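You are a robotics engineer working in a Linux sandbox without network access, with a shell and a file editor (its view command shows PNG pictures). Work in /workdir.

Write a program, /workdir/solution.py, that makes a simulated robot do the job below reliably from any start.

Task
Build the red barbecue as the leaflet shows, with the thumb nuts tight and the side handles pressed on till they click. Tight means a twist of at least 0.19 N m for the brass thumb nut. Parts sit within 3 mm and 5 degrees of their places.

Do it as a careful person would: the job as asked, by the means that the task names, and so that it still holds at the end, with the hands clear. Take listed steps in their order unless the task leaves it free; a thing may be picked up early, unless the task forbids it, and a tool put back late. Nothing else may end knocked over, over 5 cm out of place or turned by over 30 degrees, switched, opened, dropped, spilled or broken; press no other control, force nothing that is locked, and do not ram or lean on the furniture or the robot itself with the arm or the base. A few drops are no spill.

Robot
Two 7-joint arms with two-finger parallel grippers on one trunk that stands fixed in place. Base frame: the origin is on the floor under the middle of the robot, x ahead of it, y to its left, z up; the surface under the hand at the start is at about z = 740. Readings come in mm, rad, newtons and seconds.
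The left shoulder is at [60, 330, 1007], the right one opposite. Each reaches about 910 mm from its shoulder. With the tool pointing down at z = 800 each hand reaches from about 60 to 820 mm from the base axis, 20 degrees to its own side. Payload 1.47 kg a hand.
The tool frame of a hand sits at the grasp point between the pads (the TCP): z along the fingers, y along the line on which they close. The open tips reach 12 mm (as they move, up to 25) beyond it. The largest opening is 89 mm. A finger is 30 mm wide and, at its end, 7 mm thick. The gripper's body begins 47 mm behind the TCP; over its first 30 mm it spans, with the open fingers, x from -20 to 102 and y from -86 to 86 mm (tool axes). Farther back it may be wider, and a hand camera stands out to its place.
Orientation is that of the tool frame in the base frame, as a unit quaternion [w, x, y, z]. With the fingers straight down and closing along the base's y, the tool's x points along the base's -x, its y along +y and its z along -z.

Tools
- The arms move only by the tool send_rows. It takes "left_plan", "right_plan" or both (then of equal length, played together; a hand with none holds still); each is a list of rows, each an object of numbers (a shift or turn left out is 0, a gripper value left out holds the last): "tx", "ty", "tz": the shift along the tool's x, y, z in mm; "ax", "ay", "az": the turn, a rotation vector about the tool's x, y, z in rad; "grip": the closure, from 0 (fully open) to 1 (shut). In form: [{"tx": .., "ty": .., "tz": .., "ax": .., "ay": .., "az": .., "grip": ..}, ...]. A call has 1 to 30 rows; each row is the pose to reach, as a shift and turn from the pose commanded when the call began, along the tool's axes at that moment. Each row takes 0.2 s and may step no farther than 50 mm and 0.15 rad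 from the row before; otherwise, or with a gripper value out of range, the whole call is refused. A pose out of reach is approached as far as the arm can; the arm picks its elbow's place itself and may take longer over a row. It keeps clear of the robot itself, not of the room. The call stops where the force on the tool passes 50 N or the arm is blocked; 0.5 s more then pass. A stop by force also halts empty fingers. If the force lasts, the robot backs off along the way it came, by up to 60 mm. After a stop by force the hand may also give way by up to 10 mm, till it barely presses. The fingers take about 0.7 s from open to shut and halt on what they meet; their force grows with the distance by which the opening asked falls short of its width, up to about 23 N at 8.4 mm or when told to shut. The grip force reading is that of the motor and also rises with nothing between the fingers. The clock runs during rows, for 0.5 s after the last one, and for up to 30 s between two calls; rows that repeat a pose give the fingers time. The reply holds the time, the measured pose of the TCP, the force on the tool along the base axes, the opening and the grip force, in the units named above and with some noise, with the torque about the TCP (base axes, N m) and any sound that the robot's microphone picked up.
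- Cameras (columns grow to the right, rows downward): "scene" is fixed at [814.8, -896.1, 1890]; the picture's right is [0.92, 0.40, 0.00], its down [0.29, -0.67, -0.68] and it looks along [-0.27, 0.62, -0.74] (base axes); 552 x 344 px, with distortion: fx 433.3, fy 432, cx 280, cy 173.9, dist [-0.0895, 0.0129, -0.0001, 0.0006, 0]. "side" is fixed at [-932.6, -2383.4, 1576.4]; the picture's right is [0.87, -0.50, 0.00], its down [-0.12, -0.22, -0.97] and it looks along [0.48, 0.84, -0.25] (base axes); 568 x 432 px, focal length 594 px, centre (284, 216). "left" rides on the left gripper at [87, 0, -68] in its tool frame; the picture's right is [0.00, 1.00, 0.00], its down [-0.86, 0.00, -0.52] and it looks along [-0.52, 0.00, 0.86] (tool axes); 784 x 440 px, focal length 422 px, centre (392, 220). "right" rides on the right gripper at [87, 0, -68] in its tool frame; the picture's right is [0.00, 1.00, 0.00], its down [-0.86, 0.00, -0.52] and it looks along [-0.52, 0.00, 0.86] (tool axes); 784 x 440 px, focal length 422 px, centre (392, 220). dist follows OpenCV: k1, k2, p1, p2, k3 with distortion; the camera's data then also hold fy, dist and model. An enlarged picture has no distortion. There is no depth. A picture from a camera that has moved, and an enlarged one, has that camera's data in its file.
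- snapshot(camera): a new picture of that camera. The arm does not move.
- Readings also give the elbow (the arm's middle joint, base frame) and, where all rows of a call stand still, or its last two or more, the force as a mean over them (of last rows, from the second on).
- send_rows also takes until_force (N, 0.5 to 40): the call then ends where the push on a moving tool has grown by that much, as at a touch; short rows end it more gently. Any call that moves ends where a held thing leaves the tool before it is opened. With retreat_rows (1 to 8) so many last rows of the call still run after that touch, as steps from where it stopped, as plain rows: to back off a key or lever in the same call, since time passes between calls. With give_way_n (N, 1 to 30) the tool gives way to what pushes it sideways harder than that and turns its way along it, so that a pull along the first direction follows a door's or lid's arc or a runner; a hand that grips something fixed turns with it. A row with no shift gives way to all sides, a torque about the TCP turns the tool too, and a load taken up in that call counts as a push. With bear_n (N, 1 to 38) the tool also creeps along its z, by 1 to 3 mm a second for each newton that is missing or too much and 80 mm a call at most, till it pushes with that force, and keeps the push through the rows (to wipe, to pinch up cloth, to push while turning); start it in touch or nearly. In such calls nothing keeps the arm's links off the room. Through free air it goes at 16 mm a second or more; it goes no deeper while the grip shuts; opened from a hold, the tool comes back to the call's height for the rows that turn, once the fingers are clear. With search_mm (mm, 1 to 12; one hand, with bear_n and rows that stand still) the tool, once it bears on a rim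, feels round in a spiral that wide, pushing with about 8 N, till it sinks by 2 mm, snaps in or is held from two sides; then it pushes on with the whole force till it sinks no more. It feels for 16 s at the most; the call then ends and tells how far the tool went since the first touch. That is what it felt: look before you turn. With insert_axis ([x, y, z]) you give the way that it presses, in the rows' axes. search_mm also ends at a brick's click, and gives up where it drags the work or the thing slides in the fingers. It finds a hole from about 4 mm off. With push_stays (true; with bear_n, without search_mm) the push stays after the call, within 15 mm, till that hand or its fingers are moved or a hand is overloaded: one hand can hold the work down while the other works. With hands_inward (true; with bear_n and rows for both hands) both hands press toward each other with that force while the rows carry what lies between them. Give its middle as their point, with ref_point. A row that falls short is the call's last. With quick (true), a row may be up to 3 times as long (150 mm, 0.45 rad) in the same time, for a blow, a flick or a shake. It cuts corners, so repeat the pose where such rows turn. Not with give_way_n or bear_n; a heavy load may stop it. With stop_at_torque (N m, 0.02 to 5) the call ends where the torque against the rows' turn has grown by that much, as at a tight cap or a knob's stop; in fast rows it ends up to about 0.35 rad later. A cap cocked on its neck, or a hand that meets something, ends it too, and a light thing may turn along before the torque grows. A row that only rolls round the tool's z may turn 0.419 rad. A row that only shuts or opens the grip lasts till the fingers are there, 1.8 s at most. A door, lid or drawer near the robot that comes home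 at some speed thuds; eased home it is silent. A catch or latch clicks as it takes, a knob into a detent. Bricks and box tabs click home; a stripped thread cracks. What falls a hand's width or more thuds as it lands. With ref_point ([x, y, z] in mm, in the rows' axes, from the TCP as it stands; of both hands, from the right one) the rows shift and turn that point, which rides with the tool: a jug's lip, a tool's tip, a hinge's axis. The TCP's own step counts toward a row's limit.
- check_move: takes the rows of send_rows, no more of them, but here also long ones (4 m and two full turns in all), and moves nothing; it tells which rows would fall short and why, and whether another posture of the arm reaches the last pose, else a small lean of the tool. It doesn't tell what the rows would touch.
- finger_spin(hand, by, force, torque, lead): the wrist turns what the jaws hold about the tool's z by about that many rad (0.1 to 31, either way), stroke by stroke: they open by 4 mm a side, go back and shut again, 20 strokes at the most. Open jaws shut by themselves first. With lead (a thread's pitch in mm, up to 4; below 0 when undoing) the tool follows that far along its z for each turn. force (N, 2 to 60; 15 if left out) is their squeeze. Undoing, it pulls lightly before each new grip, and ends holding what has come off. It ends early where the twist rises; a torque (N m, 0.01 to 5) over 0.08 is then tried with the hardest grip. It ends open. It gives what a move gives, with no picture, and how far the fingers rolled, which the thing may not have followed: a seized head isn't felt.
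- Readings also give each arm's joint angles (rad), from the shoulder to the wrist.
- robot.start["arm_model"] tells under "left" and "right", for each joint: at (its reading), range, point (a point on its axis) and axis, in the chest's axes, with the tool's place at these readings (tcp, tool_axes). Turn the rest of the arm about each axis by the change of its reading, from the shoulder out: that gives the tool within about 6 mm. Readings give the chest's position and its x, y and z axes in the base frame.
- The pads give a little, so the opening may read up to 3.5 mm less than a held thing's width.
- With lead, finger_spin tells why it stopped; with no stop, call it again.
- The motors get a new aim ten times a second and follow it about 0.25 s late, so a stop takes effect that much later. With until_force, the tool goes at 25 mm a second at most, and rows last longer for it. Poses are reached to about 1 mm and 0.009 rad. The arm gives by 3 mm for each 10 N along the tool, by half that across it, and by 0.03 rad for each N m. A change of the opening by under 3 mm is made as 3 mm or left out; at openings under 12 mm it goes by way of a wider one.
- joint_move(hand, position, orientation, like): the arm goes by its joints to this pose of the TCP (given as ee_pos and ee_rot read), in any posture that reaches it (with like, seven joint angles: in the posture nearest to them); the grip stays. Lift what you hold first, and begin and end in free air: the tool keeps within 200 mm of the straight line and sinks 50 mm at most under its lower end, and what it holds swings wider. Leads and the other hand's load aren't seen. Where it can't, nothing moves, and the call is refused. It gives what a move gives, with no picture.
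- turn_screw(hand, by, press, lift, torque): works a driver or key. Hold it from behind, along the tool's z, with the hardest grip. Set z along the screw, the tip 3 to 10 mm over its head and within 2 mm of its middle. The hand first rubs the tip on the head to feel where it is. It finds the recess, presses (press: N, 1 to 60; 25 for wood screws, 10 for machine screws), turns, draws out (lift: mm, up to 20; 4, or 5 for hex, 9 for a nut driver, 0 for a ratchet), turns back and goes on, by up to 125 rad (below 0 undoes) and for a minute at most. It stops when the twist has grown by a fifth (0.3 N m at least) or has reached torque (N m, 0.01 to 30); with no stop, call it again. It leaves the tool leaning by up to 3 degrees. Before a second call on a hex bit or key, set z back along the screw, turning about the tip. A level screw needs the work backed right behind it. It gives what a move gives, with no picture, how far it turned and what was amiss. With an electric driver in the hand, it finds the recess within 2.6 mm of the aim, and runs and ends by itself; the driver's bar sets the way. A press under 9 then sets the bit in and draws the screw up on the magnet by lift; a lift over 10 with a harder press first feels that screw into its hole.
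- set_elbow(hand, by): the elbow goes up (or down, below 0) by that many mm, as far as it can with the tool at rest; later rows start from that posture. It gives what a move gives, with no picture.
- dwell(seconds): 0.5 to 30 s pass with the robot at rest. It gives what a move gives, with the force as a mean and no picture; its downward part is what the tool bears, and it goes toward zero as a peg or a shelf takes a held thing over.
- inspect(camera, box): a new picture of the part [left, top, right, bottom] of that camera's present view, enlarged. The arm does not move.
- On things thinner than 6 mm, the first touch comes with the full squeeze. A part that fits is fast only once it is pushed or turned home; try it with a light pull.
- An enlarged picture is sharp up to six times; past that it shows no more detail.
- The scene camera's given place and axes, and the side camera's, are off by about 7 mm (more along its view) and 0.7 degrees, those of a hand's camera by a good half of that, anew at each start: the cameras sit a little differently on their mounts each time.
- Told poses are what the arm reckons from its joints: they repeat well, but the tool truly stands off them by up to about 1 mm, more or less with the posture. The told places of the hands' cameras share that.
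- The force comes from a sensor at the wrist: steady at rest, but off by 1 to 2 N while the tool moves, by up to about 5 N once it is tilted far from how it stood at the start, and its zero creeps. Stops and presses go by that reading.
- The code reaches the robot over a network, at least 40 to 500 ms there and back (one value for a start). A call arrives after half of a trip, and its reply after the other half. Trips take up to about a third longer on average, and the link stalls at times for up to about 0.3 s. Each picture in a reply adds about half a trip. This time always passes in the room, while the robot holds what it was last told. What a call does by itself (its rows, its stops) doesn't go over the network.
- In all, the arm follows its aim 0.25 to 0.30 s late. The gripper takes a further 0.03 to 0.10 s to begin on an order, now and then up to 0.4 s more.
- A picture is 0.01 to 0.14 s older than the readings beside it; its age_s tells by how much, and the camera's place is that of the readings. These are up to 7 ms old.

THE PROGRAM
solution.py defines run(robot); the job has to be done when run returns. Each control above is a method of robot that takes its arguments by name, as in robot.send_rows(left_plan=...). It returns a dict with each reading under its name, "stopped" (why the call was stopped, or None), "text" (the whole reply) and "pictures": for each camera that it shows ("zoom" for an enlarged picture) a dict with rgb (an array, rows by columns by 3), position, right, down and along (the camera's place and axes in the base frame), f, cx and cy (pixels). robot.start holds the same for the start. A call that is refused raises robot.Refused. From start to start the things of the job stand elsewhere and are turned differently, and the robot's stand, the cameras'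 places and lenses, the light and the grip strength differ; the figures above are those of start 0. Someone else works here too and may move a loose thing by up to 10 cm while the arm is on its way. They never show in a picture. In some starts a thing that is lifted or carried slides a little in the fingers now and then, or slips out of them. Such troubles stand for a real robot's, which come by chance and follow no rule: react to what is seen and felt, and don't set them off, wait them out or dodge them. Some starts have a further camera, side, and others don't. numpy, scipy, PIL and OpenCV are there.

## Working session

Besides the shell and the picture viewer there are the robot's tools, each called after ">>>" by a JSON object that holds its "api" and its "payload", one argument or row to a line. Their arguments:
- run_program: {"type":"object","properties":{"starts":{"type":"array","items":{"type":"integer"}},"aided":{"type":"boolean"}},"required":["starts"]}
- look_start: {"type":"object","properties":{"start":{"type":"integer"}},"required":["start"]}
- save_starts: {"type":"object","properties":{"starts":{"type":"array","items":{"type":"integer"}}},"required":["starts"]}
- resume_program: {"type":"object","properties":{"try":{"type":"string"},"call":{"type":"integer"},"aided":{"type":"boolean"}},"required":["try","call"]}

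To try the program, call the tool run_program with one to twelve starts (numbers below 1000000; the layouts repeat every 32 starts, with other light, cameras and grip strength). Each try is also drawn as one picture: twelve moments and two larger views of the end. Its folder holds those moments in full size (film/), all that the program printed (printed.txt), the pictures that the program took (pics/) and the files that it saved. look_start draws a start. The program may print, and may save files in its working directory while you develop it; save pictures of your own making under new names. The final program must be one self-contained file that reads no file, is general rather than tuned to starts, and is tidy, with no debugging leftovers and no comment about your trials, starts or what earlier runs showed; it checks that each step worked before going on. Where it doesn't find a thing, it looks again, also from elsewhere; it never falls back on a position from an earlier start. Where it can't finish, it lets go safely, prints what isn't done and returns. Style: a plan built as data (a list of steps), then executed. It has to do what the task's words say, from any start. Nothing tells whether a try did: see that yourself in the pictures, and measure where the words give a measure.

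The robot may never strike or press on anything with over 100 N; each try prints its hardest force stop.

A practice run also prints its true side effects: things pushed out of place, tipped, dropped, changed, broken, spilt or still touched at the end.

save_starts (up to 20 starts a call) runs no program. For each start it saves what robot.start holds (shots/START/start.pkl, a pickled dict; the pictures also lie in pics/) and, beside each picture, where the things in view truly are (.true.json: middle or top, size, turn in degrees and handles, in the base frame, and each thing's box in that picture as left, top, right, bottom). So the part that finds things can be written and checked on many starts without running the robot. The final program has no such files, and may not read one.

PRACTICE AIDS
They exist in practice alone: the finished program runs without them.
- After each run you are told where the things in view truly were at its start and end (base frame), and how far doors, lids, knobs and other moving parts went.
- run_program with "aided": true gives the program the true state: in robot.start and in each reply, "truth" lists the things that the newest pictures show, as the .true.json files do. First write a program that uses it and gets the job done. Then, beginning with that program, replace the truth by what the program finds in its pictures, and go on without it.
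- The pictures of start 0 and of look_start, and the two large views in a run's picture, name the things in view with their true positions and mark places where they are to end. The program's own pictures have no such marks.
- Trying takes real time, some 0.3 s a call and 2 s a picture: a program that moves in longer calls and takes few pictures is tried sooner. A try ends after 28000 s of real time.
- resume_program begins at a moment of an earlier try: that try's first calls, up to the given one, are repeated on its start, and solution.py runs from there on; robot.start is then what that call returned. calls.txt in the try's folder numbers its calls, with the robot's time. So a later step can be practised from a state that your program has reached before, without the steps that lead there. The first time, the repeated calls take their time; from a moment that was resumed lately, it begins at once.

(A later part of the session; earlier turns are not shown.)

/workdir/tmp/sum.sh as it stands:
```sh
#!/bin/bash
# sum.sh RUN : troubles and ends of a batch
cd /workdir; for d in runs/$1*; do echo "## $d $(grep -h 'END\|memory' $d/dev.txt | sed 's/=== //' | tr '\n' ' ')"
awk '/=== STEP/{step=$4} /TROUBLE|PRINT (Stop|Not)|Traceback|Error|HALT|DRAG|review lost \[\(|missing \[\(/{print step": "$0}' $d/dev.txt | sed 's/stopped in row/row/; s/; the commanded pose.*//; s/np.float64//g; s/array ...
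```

>>> {"api": "run_program", "payload": {
  "starts": [257,258,259,260,261,263,264,265,266,267],
  "aided": true
}}

```text
start 257: the program ran to its end; ended at 2053 s after 787 calls; force stops 0; side effects: none; picture: runs/038_start257/film.png
truly, at the start (base frame, mm): red firebox middle [591.0, -23.0, 796.0], turned -87.0 degrees; short burner tube middle [368.0, -307.0, 749.0], turned -81.0 degrees; short heat tent middle [588.0, -492.0, 750.0], turned -3.0 degrees; narrow iron grate middle [386.0, 309.0, 746.0], turned -94.0 degrees; short burner tube middle [379.0, -375.0, 749.0], turned -85.0 degrees; short heat tent middle [681.0, -478.0, 750.0], turned -3.0 degrees; narrow iron grate middle [424.0, 467.0, 746.0], turned -90.0 degrees; short burner tube middle [365.0, -451.0, 749.0], turned -82.0 degrees; short heat tent middle [844.0, -482.0, 750.0], turned -47.0 degrees; narrow iron grate middle [635.0, 363.0, 746.0], turned -4.0 degrees; flame channel middle [339.0, 200.0, 747.0], turned 2.0 degrees; rack post middle [494.0, -523.0, 806.0], turned -88.0 degrees; flame channel middle [393.0, -104.0, 747.0], turned -110.0 degrees; rack post middle [496.0, -573.0, 806.0], turned -88.0 degrees; warming rack middle [302.0, -40.0, 748.0], turned -90.0 degrees; grease cup middle [754.0, -315.0, 761.0], turned 99.0 degrees
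truly, at the end (base frame, mm): red firebox middle [591.0, -22.0, 796.0], turned -87.0 degrees; short burner tube middle [595.0, 104.0, 804.0], turned -87.0 degrees; short heat tent middle [600.0, 105.0, 830.0], turned 93.0 degrees; narrow iron grate middle [611.0, -131.0, 851.0], turned 93.0 degrees; short burner tube middle [602.0, -14.0, 804.0], turned -87.0 degrees; short heat tent middle [612.0, -131.0, 830.0], turned 93.0 degrees; narrow iron grate middle [606.0, -13.0, 851.0], turned -87.0 degrees; short burner tube middle [607.0, -131.0, 804.0], turned -87.0 degrees; short heat tent middle [606.0, -13.0, 830.0], turned -87.0 degrees; narrow iron grate middle [599.0, 105.0, 851.0], turned -87.0 degrees; flame channel middle [615.0, 46.0, 805.0], turned 93.0 degrees; rack post middle [708.0, 185.0, 876.0], turned 92.0 degrees; flame channel middle [621.0, -72.0, 805.0], turned 93.0 degrees; rack post middle [727.0, -198.0, 876.0], turned -142.0 degrees; warming rack middle [718.0, -7.0, 932.0], turned 93.0 degrees; grease cup middle [515.0, -229.0, 807.0], turned -168.0 degrees

start 258: the program ran to its end; ended at 2419 s after 994 calls; force stops 0; side effects: none; picture: runs/038_start258/film.png
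truly, at the start (base frame, mm): red firebox middle [502.0, 134.0, 796.0], turned -93.0 degrees; short burner tube middle [510.0, -145.0, 749.0], turned 87.0 degrees; short heat tent middle [537.0, -311.0, 750.0], turned 3.0 degrees; narrow iron grate middle [359.0, 466.0, 746.0], turned -89.0 degrees; short burner tube middle [377.0, -216.0, 749.0], turned -79.0 degrees; short heat tent middle [671.0, -309.0, 750.0], turned -180.0 degrees; narrow iron grate middle [343.0, 632.0, 746.0], turned -91.0 degrees; short burner tube middle [340.0, -286.0, 749.0], turned -89.0 degrees; short heat tent middle [870.0, -280.0, 750.0], turned 11.0 degrees; narrow iron grate middle [590.0, 560.0, 746.0], turned -4.0 degrees; flame channel middle [277.0, 359.0, 747.0], turned -5.0 degrees; rack post middle [450.0, -346.0, 806.0], turned -91.0 degrees; flame channel middle [229.0, -140.0, 747.0], turned 123.0 degrees; rack post middle [449.0, -396.0, 806.0], turned -91.0 degrees; warming rack middle [274.0, 129.0, 748.0], turned -92.0 degrees; grease cup middle [692.0, -154.0, 761.0], turned -93.0 degrees
truly, at the end (base frame, mm): red firebox middle [502.0, 134.0, 796.0], turned -93.0 degrees; short burner tube middle [507.0, 24.0, 804.0], turned -93.0 degrees; short heat tent middle [516.0, 143.0, 830.0], turned 87.0 degrees; narrow iron grate middle [512.0, 24.0, 851.0], turned -93.0 degrees; short burner tube middle [519.0, 260.0, 804.0], turned -93.0 degrees; short heat tent middle [523.0, 261.0, 830.0], turned 87.0 degrees; narrow iron grate middle [523.0, 260.0, 851.0], turned -92.0 degrees; short burner tube middle [512.0, 142.0, 804.0], turned -93.0 degrees; short heat tent middle [513.0, 24.0, 830.0], turned 87.0 degrees; narrow iron grate middle [517.0, 142.0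, 851.0], turned 87.0 degrees; flame channel middle [532.0, 200.0, 805.0], turned 87.0 degrees; rack post middle [637.0, 329.0, 876.0], turned -21.0 degrees; flame channel middle [527.0, 82.0, 805.0], turned 88.0 degrees; rack post middle [620.0, -55.0, 876.0], turned -93.0 degrees; warming rack middle [629.0, 137.0, 932.0], turned 87.0 degrees; grease cup middle [406.0, -66.0, 807.0], turned 4.0 degrees

start 259: the program ran to its end; ended at 1883 s after 775 calls; force stops 0; side effects: none; picture: runs/038_start259/film.png
truly, at the start (base frame, mm): red firebox middle [551.0, 83.0, 796.0], turned -88.0 degrees; short burner tube middle [409.0, -212.0, 749.0], turned -92.0 degrees; short heat tent middle [579.0, -361.0, 750.0], turned 1.0 degrees; narrow iron grate middle [396.0, 410.0, 746.0], turned -94.0 degrees; short burner tube middle [397.0, -268.0, 749.0], turned -87.0 degrees; short heat tent middle [655.0, -329.0, 750.0], turned 178.0 degrees; narrow iron grate middle [397.0, 583.0, 746.0], turned -93.0 degrees; short burner tube middle [426.0, -325.0, 749.0], turned -86.0 degrees; short heat tent middle [826.0, -396.0, 750.0], turned -84.0 degrees; narrow iron grate middle [599.0, 516.0, 746.0], turned 1.0 degrees; flame channel middle [300.0, 315.0, 747.0], turned 7.0 degrees; rack post middle [500.0, -398.0, 806.0], turned -88.0 degrees; flame channel middle [313.0, -167.0, 747.0], turned -1.0 degrees; rack post middle [502.0, -448.0, 806.0], turned -88.0 degrees; warming rack middle [289.0, 76.0, 748.0], turned -89.0 degrees; grease cup middle [764.0, -188.0, 761.0], turned 50.0 degrees
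truly, at the end (base frame, mm): red firebox middle [551.0, 83.0, 796.0], turned -88.0 degrees; short burner tube middle [557.0, 209.0, 804.0], turned -88.0 degrees; short heat tent middle [565.0, 92.0, 830.0], turned 92.0 degrees; narrow iron grate middle [569.0, -26.0, 851.0], turned -88.0 degrees; short burner tube middle [566.0, -26.0, 804.0], turned -88.0 degrees; short heat tent middle [561.0, 211.0, 830.0], turned -88.0 degrees; narrow iron grate middle [565.0, 92.0, 851.0], turned -88.0 degrees; short burner tube middle [562.0, 92.0, 804.0], turned -88.0 degrees; short heat tent middle [570.0, -26.0, 830.0], turned -88.0 degrees; narrow iron grate middle [561.0, 210.0, 851.0], turned -88.0 degrees; flame channel middle [575.0, 151.0, 805.0], turned 92.0 degrees; rack post middle [670.0, 288.0, 876.0], turned -28.0 degrees; flame channel middle [579.0, 34.0, 805.0], turned 92.0 degrees; rack post middle [684.0, -96.0, 876.0], turned -58.0 degrees; warming rack middle [677.0, 96.0, 931.0], turned 92.0 degrees; grease cup middle [471.0, -123.0, 807.0], turned -79.0 degrees

start 260: the program ran to its end; ended at 2156 s after 936 calls; force stops 0; side effects: none; picture: runs/038_start260/film.png
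truly, at the start (base frame, mm): red firebox middle [554.0, 65.0, 796.0], turned -90.0 degrees; short burner tube middle [419.0, -212.0, 749.0], turned -95.0 degrees; short heat tent middle [579.0, -345.0, 750.0], turned -1.0 degrees; narrow iron grate middle [428.0, 378.0, 746.0], turned -90.0 degrees; short burner tube middle [391.0, -266.0, 749.0], turned -92.0 degrees; short heat tent middle [689.0, -369.0, 750.0], turned 12.0 degrees; narrow iron grate middle [397.0, 530.0, 746.0], turned -80.0 degrees; short burner tube middle [410.0, -326.0, 749.0], turned -98.0 degrees; short heat tent middle [863.0, -361.0, 750.0], turned -175.0 degrees; narrow iron grate middle [644.0, 470.0, 746.0], turned 3.0 degrees; flame channel middle [373.0, 201.0, 747.0], turned -90.0 degrees; rack post middle [491.0, -404.0, 806.0], turned -87.0 degrees; flame channel middle [279.0, -168.0, 747.0], turned 86.0 degrees; rack post middle [494.0, -454.0, 806.0], turned -87.0 degrees; warming rack middle [310.0, 104.0, 748.0], turned -89.0 degrees; grease cup middle [760.0, -189.0, 761.0], turned -85.0 degrees
truly, at the end (base frame, mm): red firebox middle [554.0, 65.0, 796.0], turned -90.0 degrees; short burner tube middle [566.0, 191.0, 804.0], turned -90.0 degrees; short heat tent middle [570.0, 192.0, 830.0], turned 90.0 degrees; narrow iron grate middle [569.0, -45.0, 851.0], turned -90.0 degrees; short burner tube middle [566.0, 74.0, 804.0], turned -90.0 degrees; short heat tent middle [569.0, 74.0, 830.0], turned 90.0 degrees; narrow iron grate middle [569.0, 74.0, 851.0], turned -90.0 degrees; short burner tube middle [566.0, -44.0, 804.0], turned -90.0 degrees; short heat tent middle [569.0, -44.0, 830.0], turned -90.0 degrees; narrow iron grate middle [570.0, 192.0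, 851.0], turned -90.0 degrees; flame channel middle [581.0, 15.0, 805.0], turned -90.0 degrees; rack post middle [681.0, 266.0, 876.0], turned 104.0 degrees; flame channel middle [582.0, 133.0, 805.0], turned 90.0 degrees; rack post middle [681.0, -118.0, 876.0], turned -118.0 degrees; warming rack middle [681.0, 74.0, 931.0], turned -90.0 degrees; grease cup middle [468.0, -139.0, 807.0], turned -55.0 degrees

start 261: the program ran to its end; ended at 1754 s after 733 calls; force stops 0; side effects: none; picture: runs/038_start261/film.png
truly, at the start (base frame, mm): red firebox middle [516.0, 12.0, 796.0], turned -93.0 degrees; short burner tube middle [343.0, -263.0, 749.0], turned -89.0 degrees; short heat tent middle [526.0, -437.0, 750.0], turned -173.0 degrees; narrow iron grate middle [370.0, 350.0, 746.0], turned -94.0 degrees; short burner tube middle [358.0, -321.0, 749.0], turned -88.0 degrees; short heat tent middle [616.0, -397.0, 750.0], turned -1.0 degrees; narrow iron grate middle [352.0, 534.0, 746.0], turned -97.0 degrees; short burner tube middle [364.0, -399.0, 749.0], turned -89.0 degrees; short heat tent middle [795.0, -383.0, 750.0], turned 58.0 degrees; narrow iron grate middle [579.0, 419.0, 746.0], turned 0.0 degrees; flame channel middle [281.0, 261.0, 747.0], turned -3.0 degrees; rack post middle [439.0, -457.0, 806.0], turned -90.0 degrees; flame channel middle [277.0, -215.0, 747.0], turned 1.0 degrees; rack post middle [439.0, -507.0, 806.0], turned -90.0 degrees; warming rack middle [293.0, 26.0, 748.0], turned -84.0 degrees; grease cup middle [724.0, -224.0, 761.0], turned -178.0 degrees
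truly, at the end (base frame, mm): red firebox middle [516.0, 12.0, 796.0], turned -93.0 degrees; short burner tube middle [534.0, 139.0, 804.0], turned -93.0 degrees; short heat tent middle [532.0, 20.0, 830.0], turned -93.0 degrees; narrow iron grate middle [527.0, -98.0, 851.0], turned -92.0 degrees; short burner tube middle [528.0, 21.0, 804.0], turned -93.0 degrees; short heat tent middle [527.0, -98.0, 830.0], turned 87.0 degrees; narrow iron grate middle [538.0, 138.0, 851.0], turned -93.0 degrees; short burner tube middle [522.0, -98.0, 804.0], turned -93.0 degrees; short heat tent middle [538.0, 138.0, 830.0], turned 87.0 degrees; narrow iron grate middle [533.0, 19.0, 851.0], turned -93.0 degrees; flame channel middle [547.0, 79.0, 805.0], turned 87.0 degrees; rack post middle [653.0, 207.0, 876.0], turned 102.0 degrees; flame channel middle [541.0, -39.0, 805.0], turned -93.0 degrees; rack post middle [634.0, -177.0, 876.0], turned -47.0 degrees; warming rack middle [643.0, 15.0, 931.0], turned 87.0 degrees; grease cup middle [421.0, -187.0, 807.0], turned -16.0 degrees

start 263: the program ran to its end; ended at 2029 s after 853 calls; force stops 0; side effects: none; picture: runs/038_start263/film.png
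truly, at the start (base frame, mm): red firebox middle [553.0, 84.0, 796.0], turned -89.0 degrees; short burner tube middle [361.0, -229.0, 749.0], turned -91.0 degrees; short heat tent middle [527.0, -365.0, 750.0], turned 0.0 degrees; narrow iron grate middle [378.0, 399.0, 746.0], turned -95.0 degrees; short burner tube middle [346.0, -281.0, 749.0], turned -90.0 degrees; short heat tent middle [631.0, -497.0, 750.0], turned 0.0 degrees; narrow iron grate middle [353.0, 579.0, 746.0], turned -86.0 degrees; short burner tube middle [328.0, -331.0, 749.0], turned -89.0 degrees; short heat tent middle [808.0, -302.0, 750.0], turned 173.0 degrees; narrow iron grate middle [586.0, 492.0, 746.0], turned 0.0 degrees; flame channel middle [221.0, 336.0, 747.0], turned 87.0 degrees; rack post middle [433.0, -408.0, 806.0], turned -90.0 degrees; flame channel middle [311.0, -163.0, 747.0], turned 5.0 degrees; rack post middle [433.0, -458.0, 806.0], turned -90.0 degrees; warming rack middle [300.0, 76.0, 748.0], turned -86.0 degrees; grease cup middle [677.0, -270.0, 761.0], turned 145.0 degrees
truly, at the end (base frame, mm): red firebox middle [553.0, 84.0, 796.0], turned -89.0 degrees; short burner tube middle [561.0, 210.0, 804.0], turned -89.0 degrees; short heat tent middle [566.0, 212.0, 830.0], turned -89.0 degrees; narrow iron grate middle [569.0, -25.0, 851.0], turned -89.0 degrees; short burner tube middle [566.0, -25.0, 804.0], turned -90.0 degrees; short heat tent middle [568.0, 93.0, 830.0], turned 91.0 degrees; narrow iron grate middle [567.0, 93.0, 851.0], turned -89.0 degrees; short burner tube middle [564.0, 93.0, 804.0], turned -90.0 degrees; short heat tent middle [570.0, -25.0, 830.0], turned 90.0 degrees; narrow iron grate middle [566.0, 211.0, 851.0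], turned -89.0 degrees; flame channel middle [581.0, 34.0, 805.0], turned 91.0 degrees; rack post middle [678.0, 286.0, 876.0], turned -30.0 degrees; flame channel middle [579.0, 152.0, 805.0], turned -90.0 degrees; rack post middle [682.0, -97.0, 876.0], turned -60.0 degrees; warming rack middle [680.0, 95.0, 931.0], turned 91.0 degrees; grease cup middle [469.0, -120.0, 807.0], turned -17.0 degrees

start 264: the program ran to its end; ended at 1820 s after 707 calls; force stops 0; side effects: none; picture: runs/038_start264/film.png
truly, at the start (base frame, mm): red firebox middle [566.0, -35.0, 796.0], turned -96.0 degrees; short burner tube middle [373.0, -315.0, 749.0], turned -93.0 degrees; short heat tent middle [578.0, -434.0, 750.0], turned -3.0 degrees; narrow iron grate middle [416.0, 313.0, 746.0], turned -94.0 degrees; short burner tube middle [382.0, -380.0, 749.0], turned -93.0 degrees; short heat tent middle [671.0, -432.0, 750.0], turned -5.0 degrees; narrow iron grate middle [379.0, 476.0, 746.0], turned -90.0 degrees; short burner tube middle [369.0, -444.0, 749.0], turned -90.0 degrees; short heat tent middle [836.0, -496.0, 750.0], turned 128.0 degrees; narrow iron grate middle [629.0, 369.0, 746.0], turned 0.0 degrees; flame channel middle [325.0, 213.0, 747.0], turned 2.0 degrees; rack post middle [487.0, -507.0, 806.0], turned -83.0 degrees; flame channel middle [329.0, -264.0, 747.0], turned 0.0 degrees; rack post middle [493.0, -557.0, 806.0], turned -83.0 degrees; warming rack middle [326.0, -17.0, 748.0], turned -91.0 degrees; grease cup middle [854.0, -351.0, 761.0], turned -142.0 degrees
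truly, at the end (base frame, mm): red firebox middle [566.0, -35.0, 796.0], turned -96.0 degrees; short burner tube middle [589.0, 90.0, 804.0], turned -96.0 degrees; short heat tent middle [582.0, -28.0, 830.0], turned 84.0 degrees; narrow iron grate middle [570.0, -146.0, 851.0], turned -96.0 degrees; short burner tube middle [579.0, -28.0, 804.0], turned -96.0 degrees; short heat tent middle [594.0, 90.0, 830.0], turned 84.0 degrees; narrow iron grate middle [583.0, -28.0, 851.0], turned -96.0 degrees; short burner tube middle [565.0, -144.0, 804.0], turned -96.0 degrees; short heat tent middle [570.0, -145.0, 830.0], turned 84.0 degrees; narrow iron grate middle [594.0, 90.0, 851.0], turned -96.0 degrees; flame channel middle [600.0, 29.0, 805.0], turned -96.0 degrees; rack post middle [713.0, 152.0, 876.0], turned -21.0 degrees; flame channel middle [588.0, -87.0, 805.0], turned 84.0 degrees; rack post middle [673.0, -230.0, 876.0], turned -35.0 degrees; warming rack middle [693.0, -39.0, 931.0], turned -96.0 degrees; grease cup middle [459.0, -228.0, 807.0], turned -73.0 degrees

start 265: the program ran to its end; ended at 1920 s after 697 calls; force stops 0; side effects: none; picture: runs/038_start265/film.png
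truly, at the start (base frame, mm): red firebox middle [578.0, 107.0, 796.0], turned -96.0 degrees; short burner tube middle [499.0, -170.0, 749.0], turned 91.0 degrees; short heat tent middle [579.0, -311.0, 750.0], turned 1.0 degrees; narrow iron grate middle [393.0, 445.0, 746.0], turned -97.0 degrees; short burner tube middle [404.0, -232.0, 749.0], turned -95.0 degrees; short heat tent middle [671.0, -338.0, 750.0], turned 1.0 degrees; narrow iron grate middle [415.0, 628.0, 746.0], turned -94.0 degrees; short burner tube middle [425.0, -292.0, 749.0], turned -87.0 degrees; short heat tent middle [784.0, -350.0, 750.0], turned 159.0 degrees; narrow iron grate middle [810.0, 513.0, 746.0], turned -103.0 degrees; flame channel middle [376.0, 283.0, 747.0], turned 79.0 degrees; rack post middle [498.0, -366.0, 806.0], turned -93.0 degrees; flame channel middle [375.0, 6.0, 747.0], turned 99.0 degrees; rack post middle [495.0, -416.0, 806.0], turned -93.0 degrees; warming rack middle [309.0, 124.0, 748.0], turned -90.0 degrees; grease cup middle [844.0, -147.0, 761.0], turned 144.0 degrees
truly, at the end (base frame, mm): red firebox middle [579.0, 107.0, 796.0], turned -96.0 degrees; short burner tube middle [578.0, -2.0, 804.0], turned -96.0 degrees; short heat tent middle [606.0, 232.0, 830.0], turned 84.0 degrees; narrow iron grate middle [583.0, -3.0, 851.0], turned -96.0 degrees; short burner tube middle [603.0, 233.0, 804.0], turned -96.0 degrees; short heat tent middle [583.0, -3.0, 830.0], turned 84.0 degrees; narrow iron grate middle [595.0, 115.0, 851.0], turned -96.0 degrees; short burner tube middle [591.0, 115.0, 804.0], turned -96.0 degrees; short heat tent middle [595.0, 114.0, 830.0], turned 84.0 degrees; narrow iron grate middle [607.0, 231.0, 851.0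], turned -96.0 degrees; flame channel middle [612.0, 172.0, 805.0], turned 84.0 degrees; rack post middle [725.0, 294.0, 876.0], turned -36.0 degrees; flame channel middle [600.0, 55.0, 805.0], turned 84.0 degrees; rack post middle [686.0, -88.0, 876.0], turned -66.0 degrees; warming rack middle [706.0, 103.0, 931.0], turned 84.0 degrees; grease cup middle [472.0, -86.0, 807.0], turned -148.0 degrees

start 266: the program ran to its end; ended at 1899 s after 800 calls; force stops 0; side effects: none; picture: runs/038_start266/film.png
truly, at the start (base frame, mm): red firebox middle [514.0, 176.0, 796.0], turned -95.0 degrees; short burner tube middle [388.0, -110.0, 749.0], turned -98.0 degrees; short heat tent middle [530.0, -290.0, 750.0], turned 5.0 degrees; narrow iron grate middle [377.0, 517.0, 746.0], turned -94.0 degrees; short burner tube middle [357.0, -181.0, 749.0], turned -95.0 degrees; short heat tent middle [615.0, -261.0, 750.0], turned 0.0 degrees; narrow iron grate middle [330.0, 686.0, 746.0], turned -93.0 degrees; short burner tube middle [321.0, -242.0, 749.0], turned -85.0 degrees; short heat tent middle [783.0, -307.0, 750.0], turned -79.0 degrees; narrow iron grate middle [583.0, 590.0, 746.0], turned 2.0 degrees; flame channel middle [272.0, 422.0, 747.0], turned 9.0 degrees; rack post middle [439.0, -307.0, 806.0], turned -90.0 degrees; flame channel middle [201.0, -156.0, 747.0], turned 104.0 degrees; rack post middle [439.0, -357.0, 806.0], turned -90.0 degrees; warming rack middle [262.0, 171.0, 748.0], turned -82.0 degrees; grease cup middle [715.0, -152.0, 761.0], turned 48.0 degrees
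truly, at the end (base frame, mm): red firebox middle [514.0, 176.0, 796.0], turned -95.0 degrees; short burner tube middle [535.0, 303.0, 804.0], turned -95.0 degrees; short heat tent middle [541.0, 302.0, 830.0], turned -95.0 degrees; narrow iron grate middle [519.0, 66.0, 851.0], turned 85.0 degrees; short burner tube middle [514.0, 66.0, 804.0], turned -95.0 degrees; short heat tent middle [519.0, 66.0, 830.0], turned -95.0 degrees; narrow iron grate middle [530.0, 184.0, 851.0], turned -95.0 degrees; short burner tube middle [526.0, 185.0, 804.0], turned -95.0 degrees; short heat tent middle [530.0, 184.0, 830.0], turned -95.0 degrees; narrow iron grate middle [541.0, 302.0, 851.0], turned -95.0 degrees; flame channel middle [547.0, 242.0, 805.0], turned -95.0 degrees; rack post middle [658.0, 365.0, 876.0], turned -38.0 degrees; flame channel middle [536.0, 124.0, 805.0], turned 85.0 degrees; rack post middle [623.0, -17.0, 876.0], turned -66.0 degrees; warming rack middle [640.0, 174.0, 931.0], turned -95.0 degrees; grease cup middle [409.0, -17.0, 807.0], turned 121.0 degrees

start 267: the program ran to its end; ended at 1903 s after 787 calls; force stops 0; side effects: none; picture: runs/038_start267/film.png
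truly, at the start (base frame, mm): red firebox middle [510.0, 47.0, 796.0], turned -89.0 degrees; short burner tube middle [357.0, -222.0, 749.0], turned -94.0 degrees; short heat tent middle [539.0, -333.0, 750.0], turned 2.0 degrees; narrow iron grate middle [353.0, 398.0, 746.0], turned 79.0 degrees; short burner tube middle [367.0, -277.0, 749.0], turned -91.0 degrees; short heat tent middle [615.0, -361.0, 750.0], turned 0.0 degrees; narrow iron grate middle [361.0, 578.0, 746.0], turned 78.0 degrees; short burner tube middle [340.0, -336.0, 749.0], turned -89.0 degrees; short heat tent middle [780.0, -361.0, 750.0], turned -7.0 degrees; narrow iron grate middle [575.0, 466.0, 746.0], turned 2.0 degrees; flame channel middle [261.0, 296.0, 747.0], turned 180.0 degrees; rack post middle [426.0, -413.0, 806.0], turned -96.0 degrees; flame channel middle [259.0, -170.0, 747.0], turned 1.0 degrees; rack post middle [421.0, -463.0, 806.0], turned -96.0 degrees; warming rack middle [247.0, 60.0, 748.0], turned 100.0 degrees; grease cup middle [765.0, -187.0, 761.0], turned -15.0 degrees
truly, at the end (base frame, mm): red firebox middle [510.0, 48.0, 796.0], turned -89.0 degrees; short burner tube middle [522.0, -61.0, 804.0], turned -89.0 degrees; short heat tent middle [524.0, 175.0, 830.0], turned -89.0 degrees; narrow iron grate middle [526.0, -62.0, 851.0], turned 90.0 degrees; short burner tube middle [520.0, 175.0, 804.0], turned -90.0 degrees; short heat tent middle [524.0, 57.0, 830.0], turned 90.0 degrees; narrow iron grate middle [523.0, 175.0, 851.0], turned 91.0 degrees; short burner tube middle [521.0, 57.0, 804.0], turned -89.0 degrees; short heat tent middle [527.0, -61.0, 830.0], turned 90.0 degrees; narrow iron grate middle [525.0, 57.0, 851.0], turned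 -90.0 degrees; flame channel middle [537.0, 116.0, 805.0], turned -90.0 degrees; rack post middle [635.0, 250.0, 876.0], turned 96.0 degrees; flame channel middle [538.0, -2.0, 805.0], turned 90.0 degrees; rack post middle [638.0, -134.0, 876.0], turned -28.0 degrees; warming rack middle [636.0, 58.0, 932.0], turned 91.0 degrees; grease cup middle [425.0, -156.0, 807.0], turned -164.0 degrees
```

```bash
cd /workdir; cp -r src tmp/src_038; sed -i 's/|HALT|DRAG|/|PASS|/' tmp/sum.sh; tmp/sum.sh 038 150 30; grep -h "PRINT [TN][ho][et] " runs/038*/dev.txt; grep -c REFUSED runs/038*/dev.txt | tr '\n' ' '
```

```text
## runs/038_start257 [783] END t 2043 cpu 190 real 2358 [785] memory 295 
4: [215] T the thumb nut isn't where it should be
10: [462] T no hand can take a heat tent to its place
18: [700] T the right hand was stopped: out of reach
## runs/038_start258 [990] END t 2412 cpu 236 real 2713 [992] memory 299 
1: [82] T the fingers didn't close on the burner
1: [117] T the left : row 4 (left hand): the held thing left the tool
1: [150] T the burner doesn't come up
4: [333] T the left : row 4 (left hand): the held thing left the tool
12: [657] T the left : row 5 (left hand): the held thing left the tool
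14: [735] T the left : row 2 (left hand): the held thing left the tool
15: [780] WAY PASS left->right cost 2.17 from [819. 661. 764.] meet [ 445. 10. 1011.] to [506. -66. 819.]
16: [834] T the right : row 4 (right hand): the held thing left the tool
16: [865] T the right : row 3 (right hand): the held thing left the tool
## runs/038_start259 [773] END t 1876 cpu 155 real 2154 [775] memory 291 
8: [425] T the right : row 4 (right hand): the held thing left the tool
12: [549] T the grate doesn't come up
## runs/038_start260 [933] END t 2149 cpu 220 real 2386 [935] memory 298 
7: [399] T the right : stopped (right hand): the arm was blocked (hand on the other arm)
10: [503] T the heat tent isn't where it should be
10: [536] T the heat tent isn't where it should be
10: [569] T the heat tent isn't where it should be
10: [602] T the heat tent isn't where it should be
10: [635] T the heat tent isn't where it should be
## runs/038_start261 [726] END t 1746 cpu 140 real 2063 [729] memory 313 
: [47] missing [('grate', 1)]
## runs/038_start263 [848] END t 2021 cpu 177 real 2303 [850] memory 302 
10: [472] T the heat tent isn't where it should be
10: [510] T the fingers met something on their way round the heat tent
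10: [548] T the heat tent isn't where it should be
16: [726] T the grease cup doesn't come up
## runs/038_start264 [705] END t 1811 cpu 123 real 2026 [707] memory 293 
10: [442] T the fingers didn't close on the heat tent
## runs/038_start265 [695] END t 1912 cpu 137 real 2089 [697] memory 287 
## runs/038_start266 [797] END t 1893 cpu 160 real 2210 [799] memory 323 
1: [90] T the fingers didn't close on the burner
8: [448] T the left : stopped (left hand): the held thing left the tool
11: [550] T the left : row 5 (left hand): the held thing left the tool
## runs/038_start267 [785] END t 1896 cpu 186 real 2219 [787] memory 299 
0: [58] T the fingers met something on their way round the burner
10: [505] T the heat tent isn't where it should be
[785] PRINT The barbecue is built.
[992] PRINT The barbecue is built.
[775] PRINT The barbecue is built.
[935] PRINT The barbecue is built.
[729] PRINT The barbecue is built.
[850] PRINT The barbecue is built.
[707] PRINT The barbecue is built.
[697] PRINT The barbecue is built.
[799] PRINT The barbecue is built.
[787] PRINT The barbecue is built.
runs/038_start257/dev.txt:2 runs/038_start258/dev.txt:2 runs/038_start259/dev.txt:0 runs/038_start260/dev.txt:1 runs/038_start261/dev.txt:4 runs/038_start263/dev.txt:3 runs/038_start264/dev.txt:0 runs/038_start265/dev.txt:0 runs/038_start266/dev.txt:1 runs/038_start267/dev.txt:0 
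```

```bash
cd /workdir && cat > tmp/seg.sh <<'E'
#!/bin/bash
# seg.sh RUN from to [all] : part of a dev log
cd /workdir; awk -F'[][]' -v a=$2 -v b=$3 '$2>=a && $2<=b' runs/$1*/dev.txt | grep -v "misfit [0-9][0-9][0-9]" | { [ -n "$4" ] && cat || grep -v "travel\|loc firebox"; } | sed 's/np.float64//g; s/array//g; s/  */ /g; s/\[ /[/g' | cut -c1-230
E
chmod +x tmp/seg.sh; tmp/seg.sh 038_start260 380 400 1; cat tmp/tr.py; python3 tmp/tr.py 038_start260 right 394-399;  python3 tmp/tr.py 038_start260 left 394-399; tmp/seg.sh 038_start260 488 680 | grep -v "review\|missing\|PRINT"
```

```text
[382] loc firebox [381] 0.79/0.76 moved [-0.2 -0.4 0. 0. -0. -1.2]
[382] loc firebox [382] 0.69/0.65 moved [0.1 0.2 0. 0. -0. 0. ]
[382] loc flame channel [381, 382] 0.84/0.84 moved [0.2 -0.2 -0. -0. -3.8 0.4]
[382] misfit 1.0 [-0.3 0.7 0.1 -1.8 1.6 -3.5]
[386] loc firebox [385] 0.69/0.70 moved [0.1 -0. 0. 0. -0. 0.5]
[386] loc firebox [386] 0.68/0.65 moved [0.2 0.6 0. 0. -0. 1.2]
[386] loc flame channel [385, 386] 0.83/0.81 moved [-0.3 0.6 0.1 0.2 -0.2 0.1]
[386] misfit 0.7 [-0.2 0.6 0.1 0.2 -0.2 0.1]
[386] misfit 0.7 [-0.2 0.6 0.1 0.2 -0.2 0.1]
[386] === STEP 7 right flame channel t 1177 cpu 76 real 1256
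[386] WAY right cost 2.59 lean 1.00 from [373. 201. 740.] tilt 0.00 to [357. 259. 740.] DRAG
[387] REFUSED joint_move was refused: it found no way there; nothing moved
[390] travel right [333. 178. 810.] err [0.78 0.01] q [2.2 1. -0.9 2.3 0.6 -0.4 0.6]
[391] loc flame channel [391] 0.79/0.77 moved [0.2 -0.3 0. 0.1 -0.1 -1.5]
[395] === STEP 7 right flame channel t 1215 cpu 94 real 1303
[395] WAY left cost 1.99 lean -0.00 from [357. 259. 740.] tilt 0.00 to [581. 14. 799.] direct
[399] joint_move stopped: stopped (right hand): the arm was blocked (hand on the other arm) | the left upper arm leant on something, up to 37 N / head pan, tilt: [0.176, 0.953] / hardest press of base, trunk or arm so far: 36 N / 
[399] === TROUBLE the right arm was stopped on its way: stopped (right hand): the arm was blocked (hand on the other arm); the commanded pose is now the measured one t 1225 cpu 98 real 1313
[399] PRINT Trying again, because the right arm was stopped on its way: stopped (right hand): the arm was blocked (hand on the other arm); the commanded pose is now the measured one.
import sys, pickle, glob, numpy as np
run = glob.glob('/workdir/runs/%s*' % sys.argv[1])[0]
S = pickle.load(open(run + '/state.pkl', 'rb')); hand = sys.argv[2]
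want = [n for a in sys.argv[3:] for n in (range(int(a.split('-')[0]), int(a.split('-')[-1]) + 1))]
for n, c, k, r in S['trace']:
    if n in want:
        print(n, c, {a: b for a, b in k.items() if a not in ('position', 'orientation', 'like', 'box', 'insert_axis')}, 't', r.get('time'), r.get(hand + '_ee_pos'), 'F', r.get(hand + '_contact_force'), 'w', r.get(hand + '_gripper_width'), 'g', r.get(hand + '_grasp_force'), (r.get('stopped') or '')[:70], r.get('heard', ''))
394 send_rows {} t 1212.0 [350.3, 254.0, 779.6] F [0.0, -0.7, 7.5] w 0.0 g 22.1  
395 send_rows {} t 1215.2 [327.3, 240.5, 804.8] F [0.1, -0.3, -0.2] w 0.0 g 21.9  
396 joint_move {'hand': 'left'} t 1220.4 [326.8, 240.7, 804.7] F [-0.1, -0.4, 0.0] w 0.0 g 22.2  
397 joint_move {'hand': 'left'} t 1222.2 [326.9, 240.7, 804.7] F [0.0, -0.3, 0.1] w 0.0 g 22.0  
398 send_rows {} t 1223.2 [327.1, 240.6, 834.8] F [-0.2, -0.2, -0.3] w 0.0 g 22.2  
399 joint_move {'hand': 'right'} t 1224.6 [327.8, 271.3, 878.8] F [0.3, -0.4, -0.5] w 0.0 g 21.9 stopped (right hand): the arm was blocked (hand on the other arm); the 
394 send_rows {} t 1212.0 [581.1, 133.3, 867.7] F [-0.3, -0.9, -0.4] w 18.8 g 0.1  
395 send_rows {} t 1215.2 [581.1, 133.3, 867.6] F [0.0, -1.1, -0.6] w 18.8 g 0.1  
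396 joint_move {'hand': 'left'} t 1220.4 [329.8, 380.6, 1079.8] F [-0.3, -1.1, -0.3] w 18.8 g 0.0  
397 joint_move {'hand': 'left'} t 1222.2 [199.9, 440.3, 1259.8] F [-0.1, -1.0, -0.3] w 18.8 g 0.0  
398 send_rows {} t 1223.2 [199.9, 440.2, 1260.0] F [-0.2, -1.0, -0.6] w 18.8 g 0.0  
399 joint_move {'hand': 'right'} t 1224.6 [199.6, 440.4, 1260.0] F [-0.1, -1.3, -0.7] w 18.8 g 0.0 stopped (right hand): the arm was blocked (hand on the other arm); the 
[489] loc heat tent [488, 489] 0.87/0.81 moved [0.1 0.1 0.5 -1.1 0.1 -0.3]
[489] misfit 0.6 [0.1 0.1 0.5 -1.1 0.1 -0.3]
[489] misfit 0.6 [0.1 0.1 0.5 -1.1 0.1 -0.3]
[489] === STEP 10 right heat tent t 1364 cpu 114 real 1472
[489] WAY right cost 1.03 lean 0.50 from [862. -361. 740.] tilt 0.00 to [757. -361. 740.] DRAG
[494] loc heat tent [494] 0.87/0.86 moved [0.4 -0.1 0.7 -0.3 1.6 3.1]
[498] === STEP 10 right heat tent t 1386 cpu 116 real 1489
[498] WAY right cost 0.07 lean 0.00 from [757. -361. 741.] tilt 0.00 to [569. -45. 821.] direct
[503] loc heat tent [503] 0.06/0.04 moved [0.3 1.2 0.1 0.1 0. 14.3]
[503] === TROUBLE the heat tent isn't where it should be t 1392 cpu 116 real 1495
[524] any way up 0.90/0.58 tilt 0.00
[524] CONFIRM heat tent True [520, 522, 524] from [848. -362. 750.] to [848. -362. 750.] tilt 0.00 cpu 5
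[524] === STEP 10 right heat tent t 1426 cpu 124 real 1542
[524] WAY right cost 0.95 lean -0.50 from [848. -362. 740.] tilt 0.00 to [758. -362. 740.] DRAG
[527] loc heat tent [527] 0.90/0.89 moved [0.1 0.3 0. -0.3 -4.1 0.8]
[531] === STEP 10 right heat tent t 1450 cpu 126 real 1564
[531] WAY right cost 0.07 lean -0.00 from [758. -362. 740.] tilt 0.00 to [568. -44. 821.] direct
[536] loc heat tent [536] 0.06/0.04 moved [0.2 -0.1 0.3 -0.3 -0.2 3.9]
[536] === TROUBLE the heat tent isn't where it should be t 1456 cpu 127 real 1572
[557] any way up 0.78/0.49 tilt 0.01
[557] CONFIRM heat tent True [553, 555, 557] from [847. -362. 750.] to [846. -361. 750.] tilt 0.00 cpu 5
[557] === STEP 10 right heat tent t 1491 cpu 135 real 1616
[557] WAY right cost 1.45 lean 0.50 from [846. -361. 740.] tilt 0.00 to [759. -338. 740.] DRAG
[560] loc heat tent [560] 0.86/0.85 moved [0.7 -0.6 0.2 1.3 1.7 2.4]
[564] === STEP 10 right heat tent t 1513 cpu 138 real 1637
[564] WAY right cost 0.49 lean -0.00 from [760. -338. 740.] tilt 0.00 to [568. -44. 821.] direct
[569] loc heat tent [569] 0.09/0.08 moved [0.2 -0.2 -0.1 0.3 -0.2 -10.8]
[569] === TROUBLE the heat tent isn't where it should be t 1520 cpu 138 real 1645
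[590] any way up 0.84/0.84 tilt 0.00
[590] CONFIRM heat tent True [586, 588, 590] from [848. -362. 750.] to [847. -361. 750.] tilt 0.00 cpu 5
[590] === STEP 10 right heat tent t 1554 cpu 147 real 1693
[590] WAY right cost 1.54 lean -0.50 from [847. -361. 740.] tilt 0.00 to [760. -384. 740.] DRAG
[593] loc heat tent [593] 0.90/0.89 moved [-0.5 0.6 -0.5 0.5 -3.5 -2. ]
[597] === STEP 10 right heat tent t 1577 cpu 151 real 1717
[597] WAY right cost 0.50 lean 0.00 from [760. -384. 740.] tilt 0.00 to [568. -44. 821.] direct
[602] loc heat tent [602] 0.07/0.07 moved [0.8 -5.2 0.8 -0.9 -0.9 -7.9]
[602] === TROUBLE the heat tent isn't where it should be t 1586 cpu 152 real 1726
[623] any way up 0.89/0.89 tilt 0.00
[623] CONFIRM heat tent True [619, 621, 623] from [845. -362. 750.] to [845. -362. 750.] tilt 0.00 cpu 5
[623] === STEP 10 right heat tent t 1620 cpu 160 real 1771
[623] WAY right cost 1.65 lean 0.50 from [845. -362. 740.] tilt 0.00 to [739. -468. 740.] DRAG
[626] loc heat tent [626] 0.83/0.82 moved [0. -0.5 1.4 -1.4 0.6 0.4]
[630] === STEP 10 right heat tent t 1649 cpu 166 real 1802
[630] WAY right cost 0.04 lean 0.00 from [739. -468. 741.] tilt 0.00 to [568. -44. 821.] direct
[635] loc heat tent [635] 0.30/0.11 moved [-9.9 4. -0.1 -0.6 -0.3 -3.8]
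[635] === TROUBLE the heat tent isn't where it should be t 1654 cpu 166 real 1809
[654] any way up 0.68/0.52 tilt 0.01
[654] CONFIRM heat tent True [650, 652, 654] from [780. -427. 750.] to [781. -427. 750.] tilt 0.00 cpu 5
[654] === STEP 10 right heat tent t 1684 cpu 174 real 1848
[654] WAY right cost 1.34 lean 0.80 from [781. -427. 740.] tilt 0.00 to [569. -44. 821.] direct
[659] loc heat tent [659] 0.90/0.90 moved [-0.7 0.7 1. -0.2 1.8 -1. ]
[663] took F [-0.3 0.4 -2. ] w 54.0
[668] loc heat tent [667, 668] 0.84/0.78 moved [0. 0.8 0.8 -2.6 -2.4 0.2]
[673] loc heat tent [672, 673] 0.85/0.84 moved [0.3 -0.6 -0.1 1.4 -3.6 -1.3]
[673] misfit 0.8 [0.4 -0.1 0.4 -1.4 0.5 3.1]
[677] loc heat tent [676, 677] 0.85/0.80 moved [0.2 -0. 0.4 -1.1 0.3 3. ]
[677] misfit 0.6 [0.1 -0. 0.4 -1.1 0.3 3. ]
[677] misfit 0.6 [0.1 -0. 0.4 -1.1 0.3 3. ]
[677] === STEP 11 right grate t 1720 cpu 177 real 1890
[677] WAY left cost 0.13 lean 0.00 from [428. 378. 740.] tilt 0.00 to [569. -44. 845.] direct
```

```bash
cd /workdir && python3 tmp/tr.py 038_start260 right 494-498 527-531 560-564 626-630; for s in 257 263 267 264; do echo "## $s"; grep -A12 "STEP 10" runs/038_start$s/dev.txt | grep "WAY\|TROUBLE\|CONFIRM" | cut -c1-150| uniq; done; grep -h -A14 "DRAG" runs/03[78]*/dev.txt | grep "DRAG\|loc [^f]\|loc fl" | awk '/DRAG/{printf "\n%s", $0; n=0; next} {n++; if(n==2) printf " => %s", $0}' | sed 's/  */ /g; s/\[ /[/g; s/WAY //; s/tilt 0.00//' | cut -c1-200
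```

```text
494 snapshot {'camera': 'right'} t None None F None w None g None  
495 send_rows {'until_force': 8} t 1376.3 [860.3, -360.6, 796.4] F [-0.4, -0.3, -0.4] w 0.0 g 23.1  
496 send_rows {'until_force': 4} t 1379.6 [866.5, -359.9, 787.1] F [-0.2, 0.1, 1.3] w 0.0 g 21.9 stopped in row 14 (right hand): the force on the tool changed by as mu 
497 send_rows {} t 1384.2 [760.7, -360.7, 783.6] F [-0.1, -0.3, -0.4] w 0.0 g 22.4  
498 send_rows {} t 1386.2 [746.0, -361.4, 823.4] F [0.1, 0.1, -0.2] w 0.0 g 22.7  
527 snapshot {'camera': 'right'} t None None F None w None g None  
528 send_rows {'until_force': 8} t 1440.7 [845.6, -360.8, 795.3] F [-0.1, -0.1, 0.0] w 0.0 g 21.5  
529 send_rows {'until_force': 4} t 1443.6 [851.2, -362.8, 788.2] F [-0.1, -0.5, 0.6] w 0.0 g 20.9 stopped in row 12 (right hand): the force on the tool changed by as mu 
530 send_rows {} t 1447.8 [760.1, -362.5, 784.0] F [0.1, 0.0, 0.2] w 0.0 g 21.0  
531 send_rows {} t 1449.8 [747.1, -356.4, 824.3] F [-0.4, -0.2, -0.7] w 0.0 g 21.1  
560 snapshot {'camera': 'right'} t None None F None w None g None  
561 send_rows {'until_force': 8} t 1504.3 [844.4, -361.5, 796.0] F [0.1, -0.3, -0.2] w 0.0 g 19.7  
562 send_rows {'until_force': 4} t 1506.9 [849.0, -361.3, 788.3] F [0.2, -0.2, 0.0] w 0.0 g 21.3 stopped in row 10 (right hand): the force on the tool changed by as mu 
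563 send_rows {} t 1510.9 [761.7, -338.1, 784.7] F [0.3, -0.4, -0.3] w 0.0 g 20.2  
564 send_rows {} t 1512.9 [747.6, -339.6, 824.7] F [-0.3, -0.2, -0.1] w 0.0 g 20.7  
626 snapshot {'camera': 'right'} t None None F None w None g None  
627 send_rows {'until_force': 8} t 1637.2 [843.2, -361.1, 796.8] F [0.2, -0.1, -0.5] w 0.0 g 20.2  
628 send_rows {'until_force': 4} t 1640.4 [849.3, -363.8, 788.0] F [0.1, 0.1, 0.7] w 0.0 g 19.7 stopped in row 13 (right hand): the force on the tool changed by as mu 
629 send_rows {} t 1646.6 [742.5, -468.9, 783.4] F [0.1, 0.1, -0.2] w 0.0 g 20.3  
630 send_rows {} t 1648.6 [729.0, -463.1, 824.2] F [0.1, 0.2, -0.6] w 0.0 g 20.6  
## 257
[462] === TROUBLE no hand can take a heat tent to its place t 1420 cpu 107 real 1633
[481] WAY right cost 0.03 lean 0.00 from [ 680. -478.  740.] tilt 0.00 to [ 611. -131.  821.] direct
## 263
[458] WAY right cost 0.58 lean 0.25 from [ 809. -301.  740.] tilt 0.00 to [ 764. -302.  740.] DRAG
[467] WAY right cost 0.15 lean -0.00 from [ 764. -302.  741.] tilt 0.00 to [569. -25. 821.] direct
[472] === TROUBLE the heat tent isn't where it should be t 1364 cpu 91 real 1527
[494] WAY right cost 0.51 lean -0.25 from [ 797. -302.  740.] tilt 0.00 to [ 753. -314.  740.] DRAG
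[502] WAY right cost 0.05 lean -0.00 from [ 754. -314.  741.] tilt 0.00 to [570. -25. 821.] direct
[510] === TROUBLE the fingers met something on their way round the heat tent t 1441 cpu 104 real 1615
[532] WAY right cost 0.90 lean 0.25 from [ 787. -304.  740.] tilt 0.00 to [ 757. -304.  740.] DRAG
[543] WAY right cost 0.48 lean 0.00 from [ 757. -304.  741.] tilt 0.00 to [569. -25. 821.] direct
[548] === TROUBLE the heat tent isn't where it should be t 1516 cpu 118 real 1701
[572] WAY right cost 1.02 lean 0.20 from [ 778. -304.  740.] tilt 0.00 to [569. -25. 821.] direct
## 267
[491] WAY right cost 0.33 lean 0.25 from [ 780. -358.  740.] tilt 0.00 to [ 750. -358.  740.] DRAG
[500] WAY right cost 0.04 lean 0.00 from [ 750. -359.  741.] tilt 0.00 to [525. -59. 821.] direct
[505] === TROUBLE the heat tent isn't where it should be t 1423 cpu 136 real 1626
[527] WAY right cost 0.43 lean 0.00 from [ 773. -359.  740.] tilt 0.00 to [525. -61. 821.] direct
## 264
[433] WAY right cost 1.15 lean 0.70 from [ 835. -496.  740.] tilt 0.00 to [ 568. -146.  821.] direct
[442] === TROUBLE the fingers didn't close on the heat tent t 1337 cpu 79 real 1451
[461] WAY right cost 0.15 lean 0.10 from [ 749. -483.  740.] tilt 0.00 to [ 569. -146.  821.] direct

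[859] left cost 0.34 lean 0.00 from [303. 86. 740.]  to [277. 71. 740.] DRAG => [872] loc warming rack [872] 0.71/0.67 moved [-0.2 1.3 -1. -1.2 -0.6 -1.5]
[589] left cost 1.37 lean 0.75 from [833. 644. 740.]  to [703. 609. 740.] DRAG => [603] loc side handle [603] 0.71/0.61 moved [1.3 -0. 0.1 -0.6 -0.1 1.2]
[699] right cost 0.71 lean 0.00 from [263. 180. 740.]  to [241. 159. 740.] DRAG => [712] loc warming rack [712] 0.67/0.60 moved [0.3 1.9 -0.7 1.1 -0.4 1.7]
[576] left cost 0.75 lean 0.50 from [825. 358. 740.]  to [752. 377. 740.] DRAG => [589] loc side handle [589] 0.67/0.49 moved [-0.6 -0.6 -0.4 0. -0.6 0. ]
[685] left cost 0.30 lean 0.00 from [334. 74. 740.]  to [305. 67. 740.] DRAG => [698] loc warming rack [698] 0.56/0.55 moved [-0.3 1. 0.1 0.1 -1.9 92.6]
[350] left cost 0.53 lean 0.00 from [317. 110. 740.]  to [302. 114. 740.] DRAG => [367] loc flame channel [367] 0.87/0.74 moved [0.6 0.6 0. -0.1 0. -1.6]
[696] left cost 0.76 lean 0.50 from [758. 639. 740.]  to [693. 602. 740.] DRAG => [708] loc side handle [708] 0.68/0.47 moved [0.7 -0.2 -0.1 -0.8 -0.3 -1.7]
[814] right cost 1.04 lean -0.25 from [292. 215. 740.]  to [263. 163. 740.] DRAG => [828] loc warming rack [828] 0.65/0.61 moved [0.5 2. 1.1 1.6 -0.4 5. ]
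[600] left cost 1.14 lean 0.50 from [870. 385. 740.]  to [750. 385. 740.] DRAG => [615] loc side handle [615] 0.70/0.69 moved [-0.1 0.4 -0.3 -0. 0.2 -1.2]
[590] right cost 1.19 lean 0.75 from [869. -281. 740.]  to [753. -312. 740.] DRAG => [606] loc heat tent [606] 0.86/0.85 moved [5.3 1.1 0.4 -0.8 -0. 2.1]
[640] left cost 0.94 lean 0.50 from [835. 478. 740.]  to [748. 454. 740.] DRAG => [653] loc side handle [653] 0.68/0.38 moved [-1. -1.1 0.5 1.5 0.6 1.6]
[386] right cost 2.59 lean 1.00 from [373. 201. 740.]  to [357. 259. 740.] DRAG
[489] right cost 1.03 lean 0.50 from [862. -361. 740.]  to [757. -361. 740.] DRAG => [503] loc heat tent [503] 0.06/0.04 moved [0.3 1.2 0.1 0.1 0. 14.3]
[524] right cost 0.95 lean -0.50 from [848. -362. 740.]  to [758. -362. 740.] DRAG => [536] loc heat tent [536] 0.06/0.04 moved [0.2 -0.1 0.3 -0.3 -0.2 3.9]
[557] right cost 1.45 lean 0.50 from [846. -361. 740.]  to [759. -338. 740.] DRAG => [569] loc heat tent [569] 0.09/0.08 moved [0.2 -0.2 -0.1 0.3 -0.2 -10.8]
[590] right cost 1.54 lean -0.50 from [847. -361. 740.]  to [760. -384. 740.] DRAG => [602] loc heat tent [602] 0.07/0.07 moved [0.8 -5.2 0.8 -0.9 -0.9 -7.9]
[623] right cost 1.65 lean 0.50 from [845. -362. 740.]  to [739. -468. 740.] DRAG => [635] loc heat tent [635] 0.30/0.11 moved [-9.9 4. -0.1 -0.6 -0.3 -3.8]
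[748] left cost 0.37 lean -0.50 from [625. 643. 740.]  to [633. 614. 740.] DRAG => [764] loc side handle [764] 0.68/0.52 moved [-0.4 0.2 -0.3 0.1 -1. -2. ]
[783] left cost 0.39 lean 0.25 from [786. 343. 740.]  to [760. 358. 740.] DRAG => [797] loc side handle [797] 0.70/0.70 moved [0.6 -0.3 0.2 -0. -0.1 5.3]
[458] right cost 0.58 lean 0.25 from [809. -301. 740.]  to [764. -302. 740.] DRAG => [472] loc heat tent [472] 0.42/0.14 moved [7.5 11.3 6.2 -3.9 -10. 6.2]
[494] right cost 0.51 lean -0.25 from [797. -302. 740.]  to [753. -314. 740.] DRAG => [508] loc heat tent [508] 0.43/0.26 moved [3.2 -13.8 2.3 -0.2 -2.6 0.5]
[532] right cost 0.90 lean 0.25 from [787. -304. 740.]  to [757. -304. 740.] DRAG => [548] loc heat tent [548] 0.53/0.22 moved [-6.8 -10.5 5.2 -0.7 -8.2 0.5]
[363] left cost 1.36 lean 0.50 from [376. 6. 740.]  to [376. -129. 740.] DRAG => [381] loc flame channel [381] 0.89/0.88 moved [-0.5 1. 0. -0.1 -0. -24.9]
[491] right cost 0.33 lean 0.25 from [780. -358. 740.]  to [750. -358. 740.] DRAG => [505] loc heat tent [505] 0.52/0.16 moved [-1.4 14.5 5.5 -1.5 -9.4 -2.4]
```

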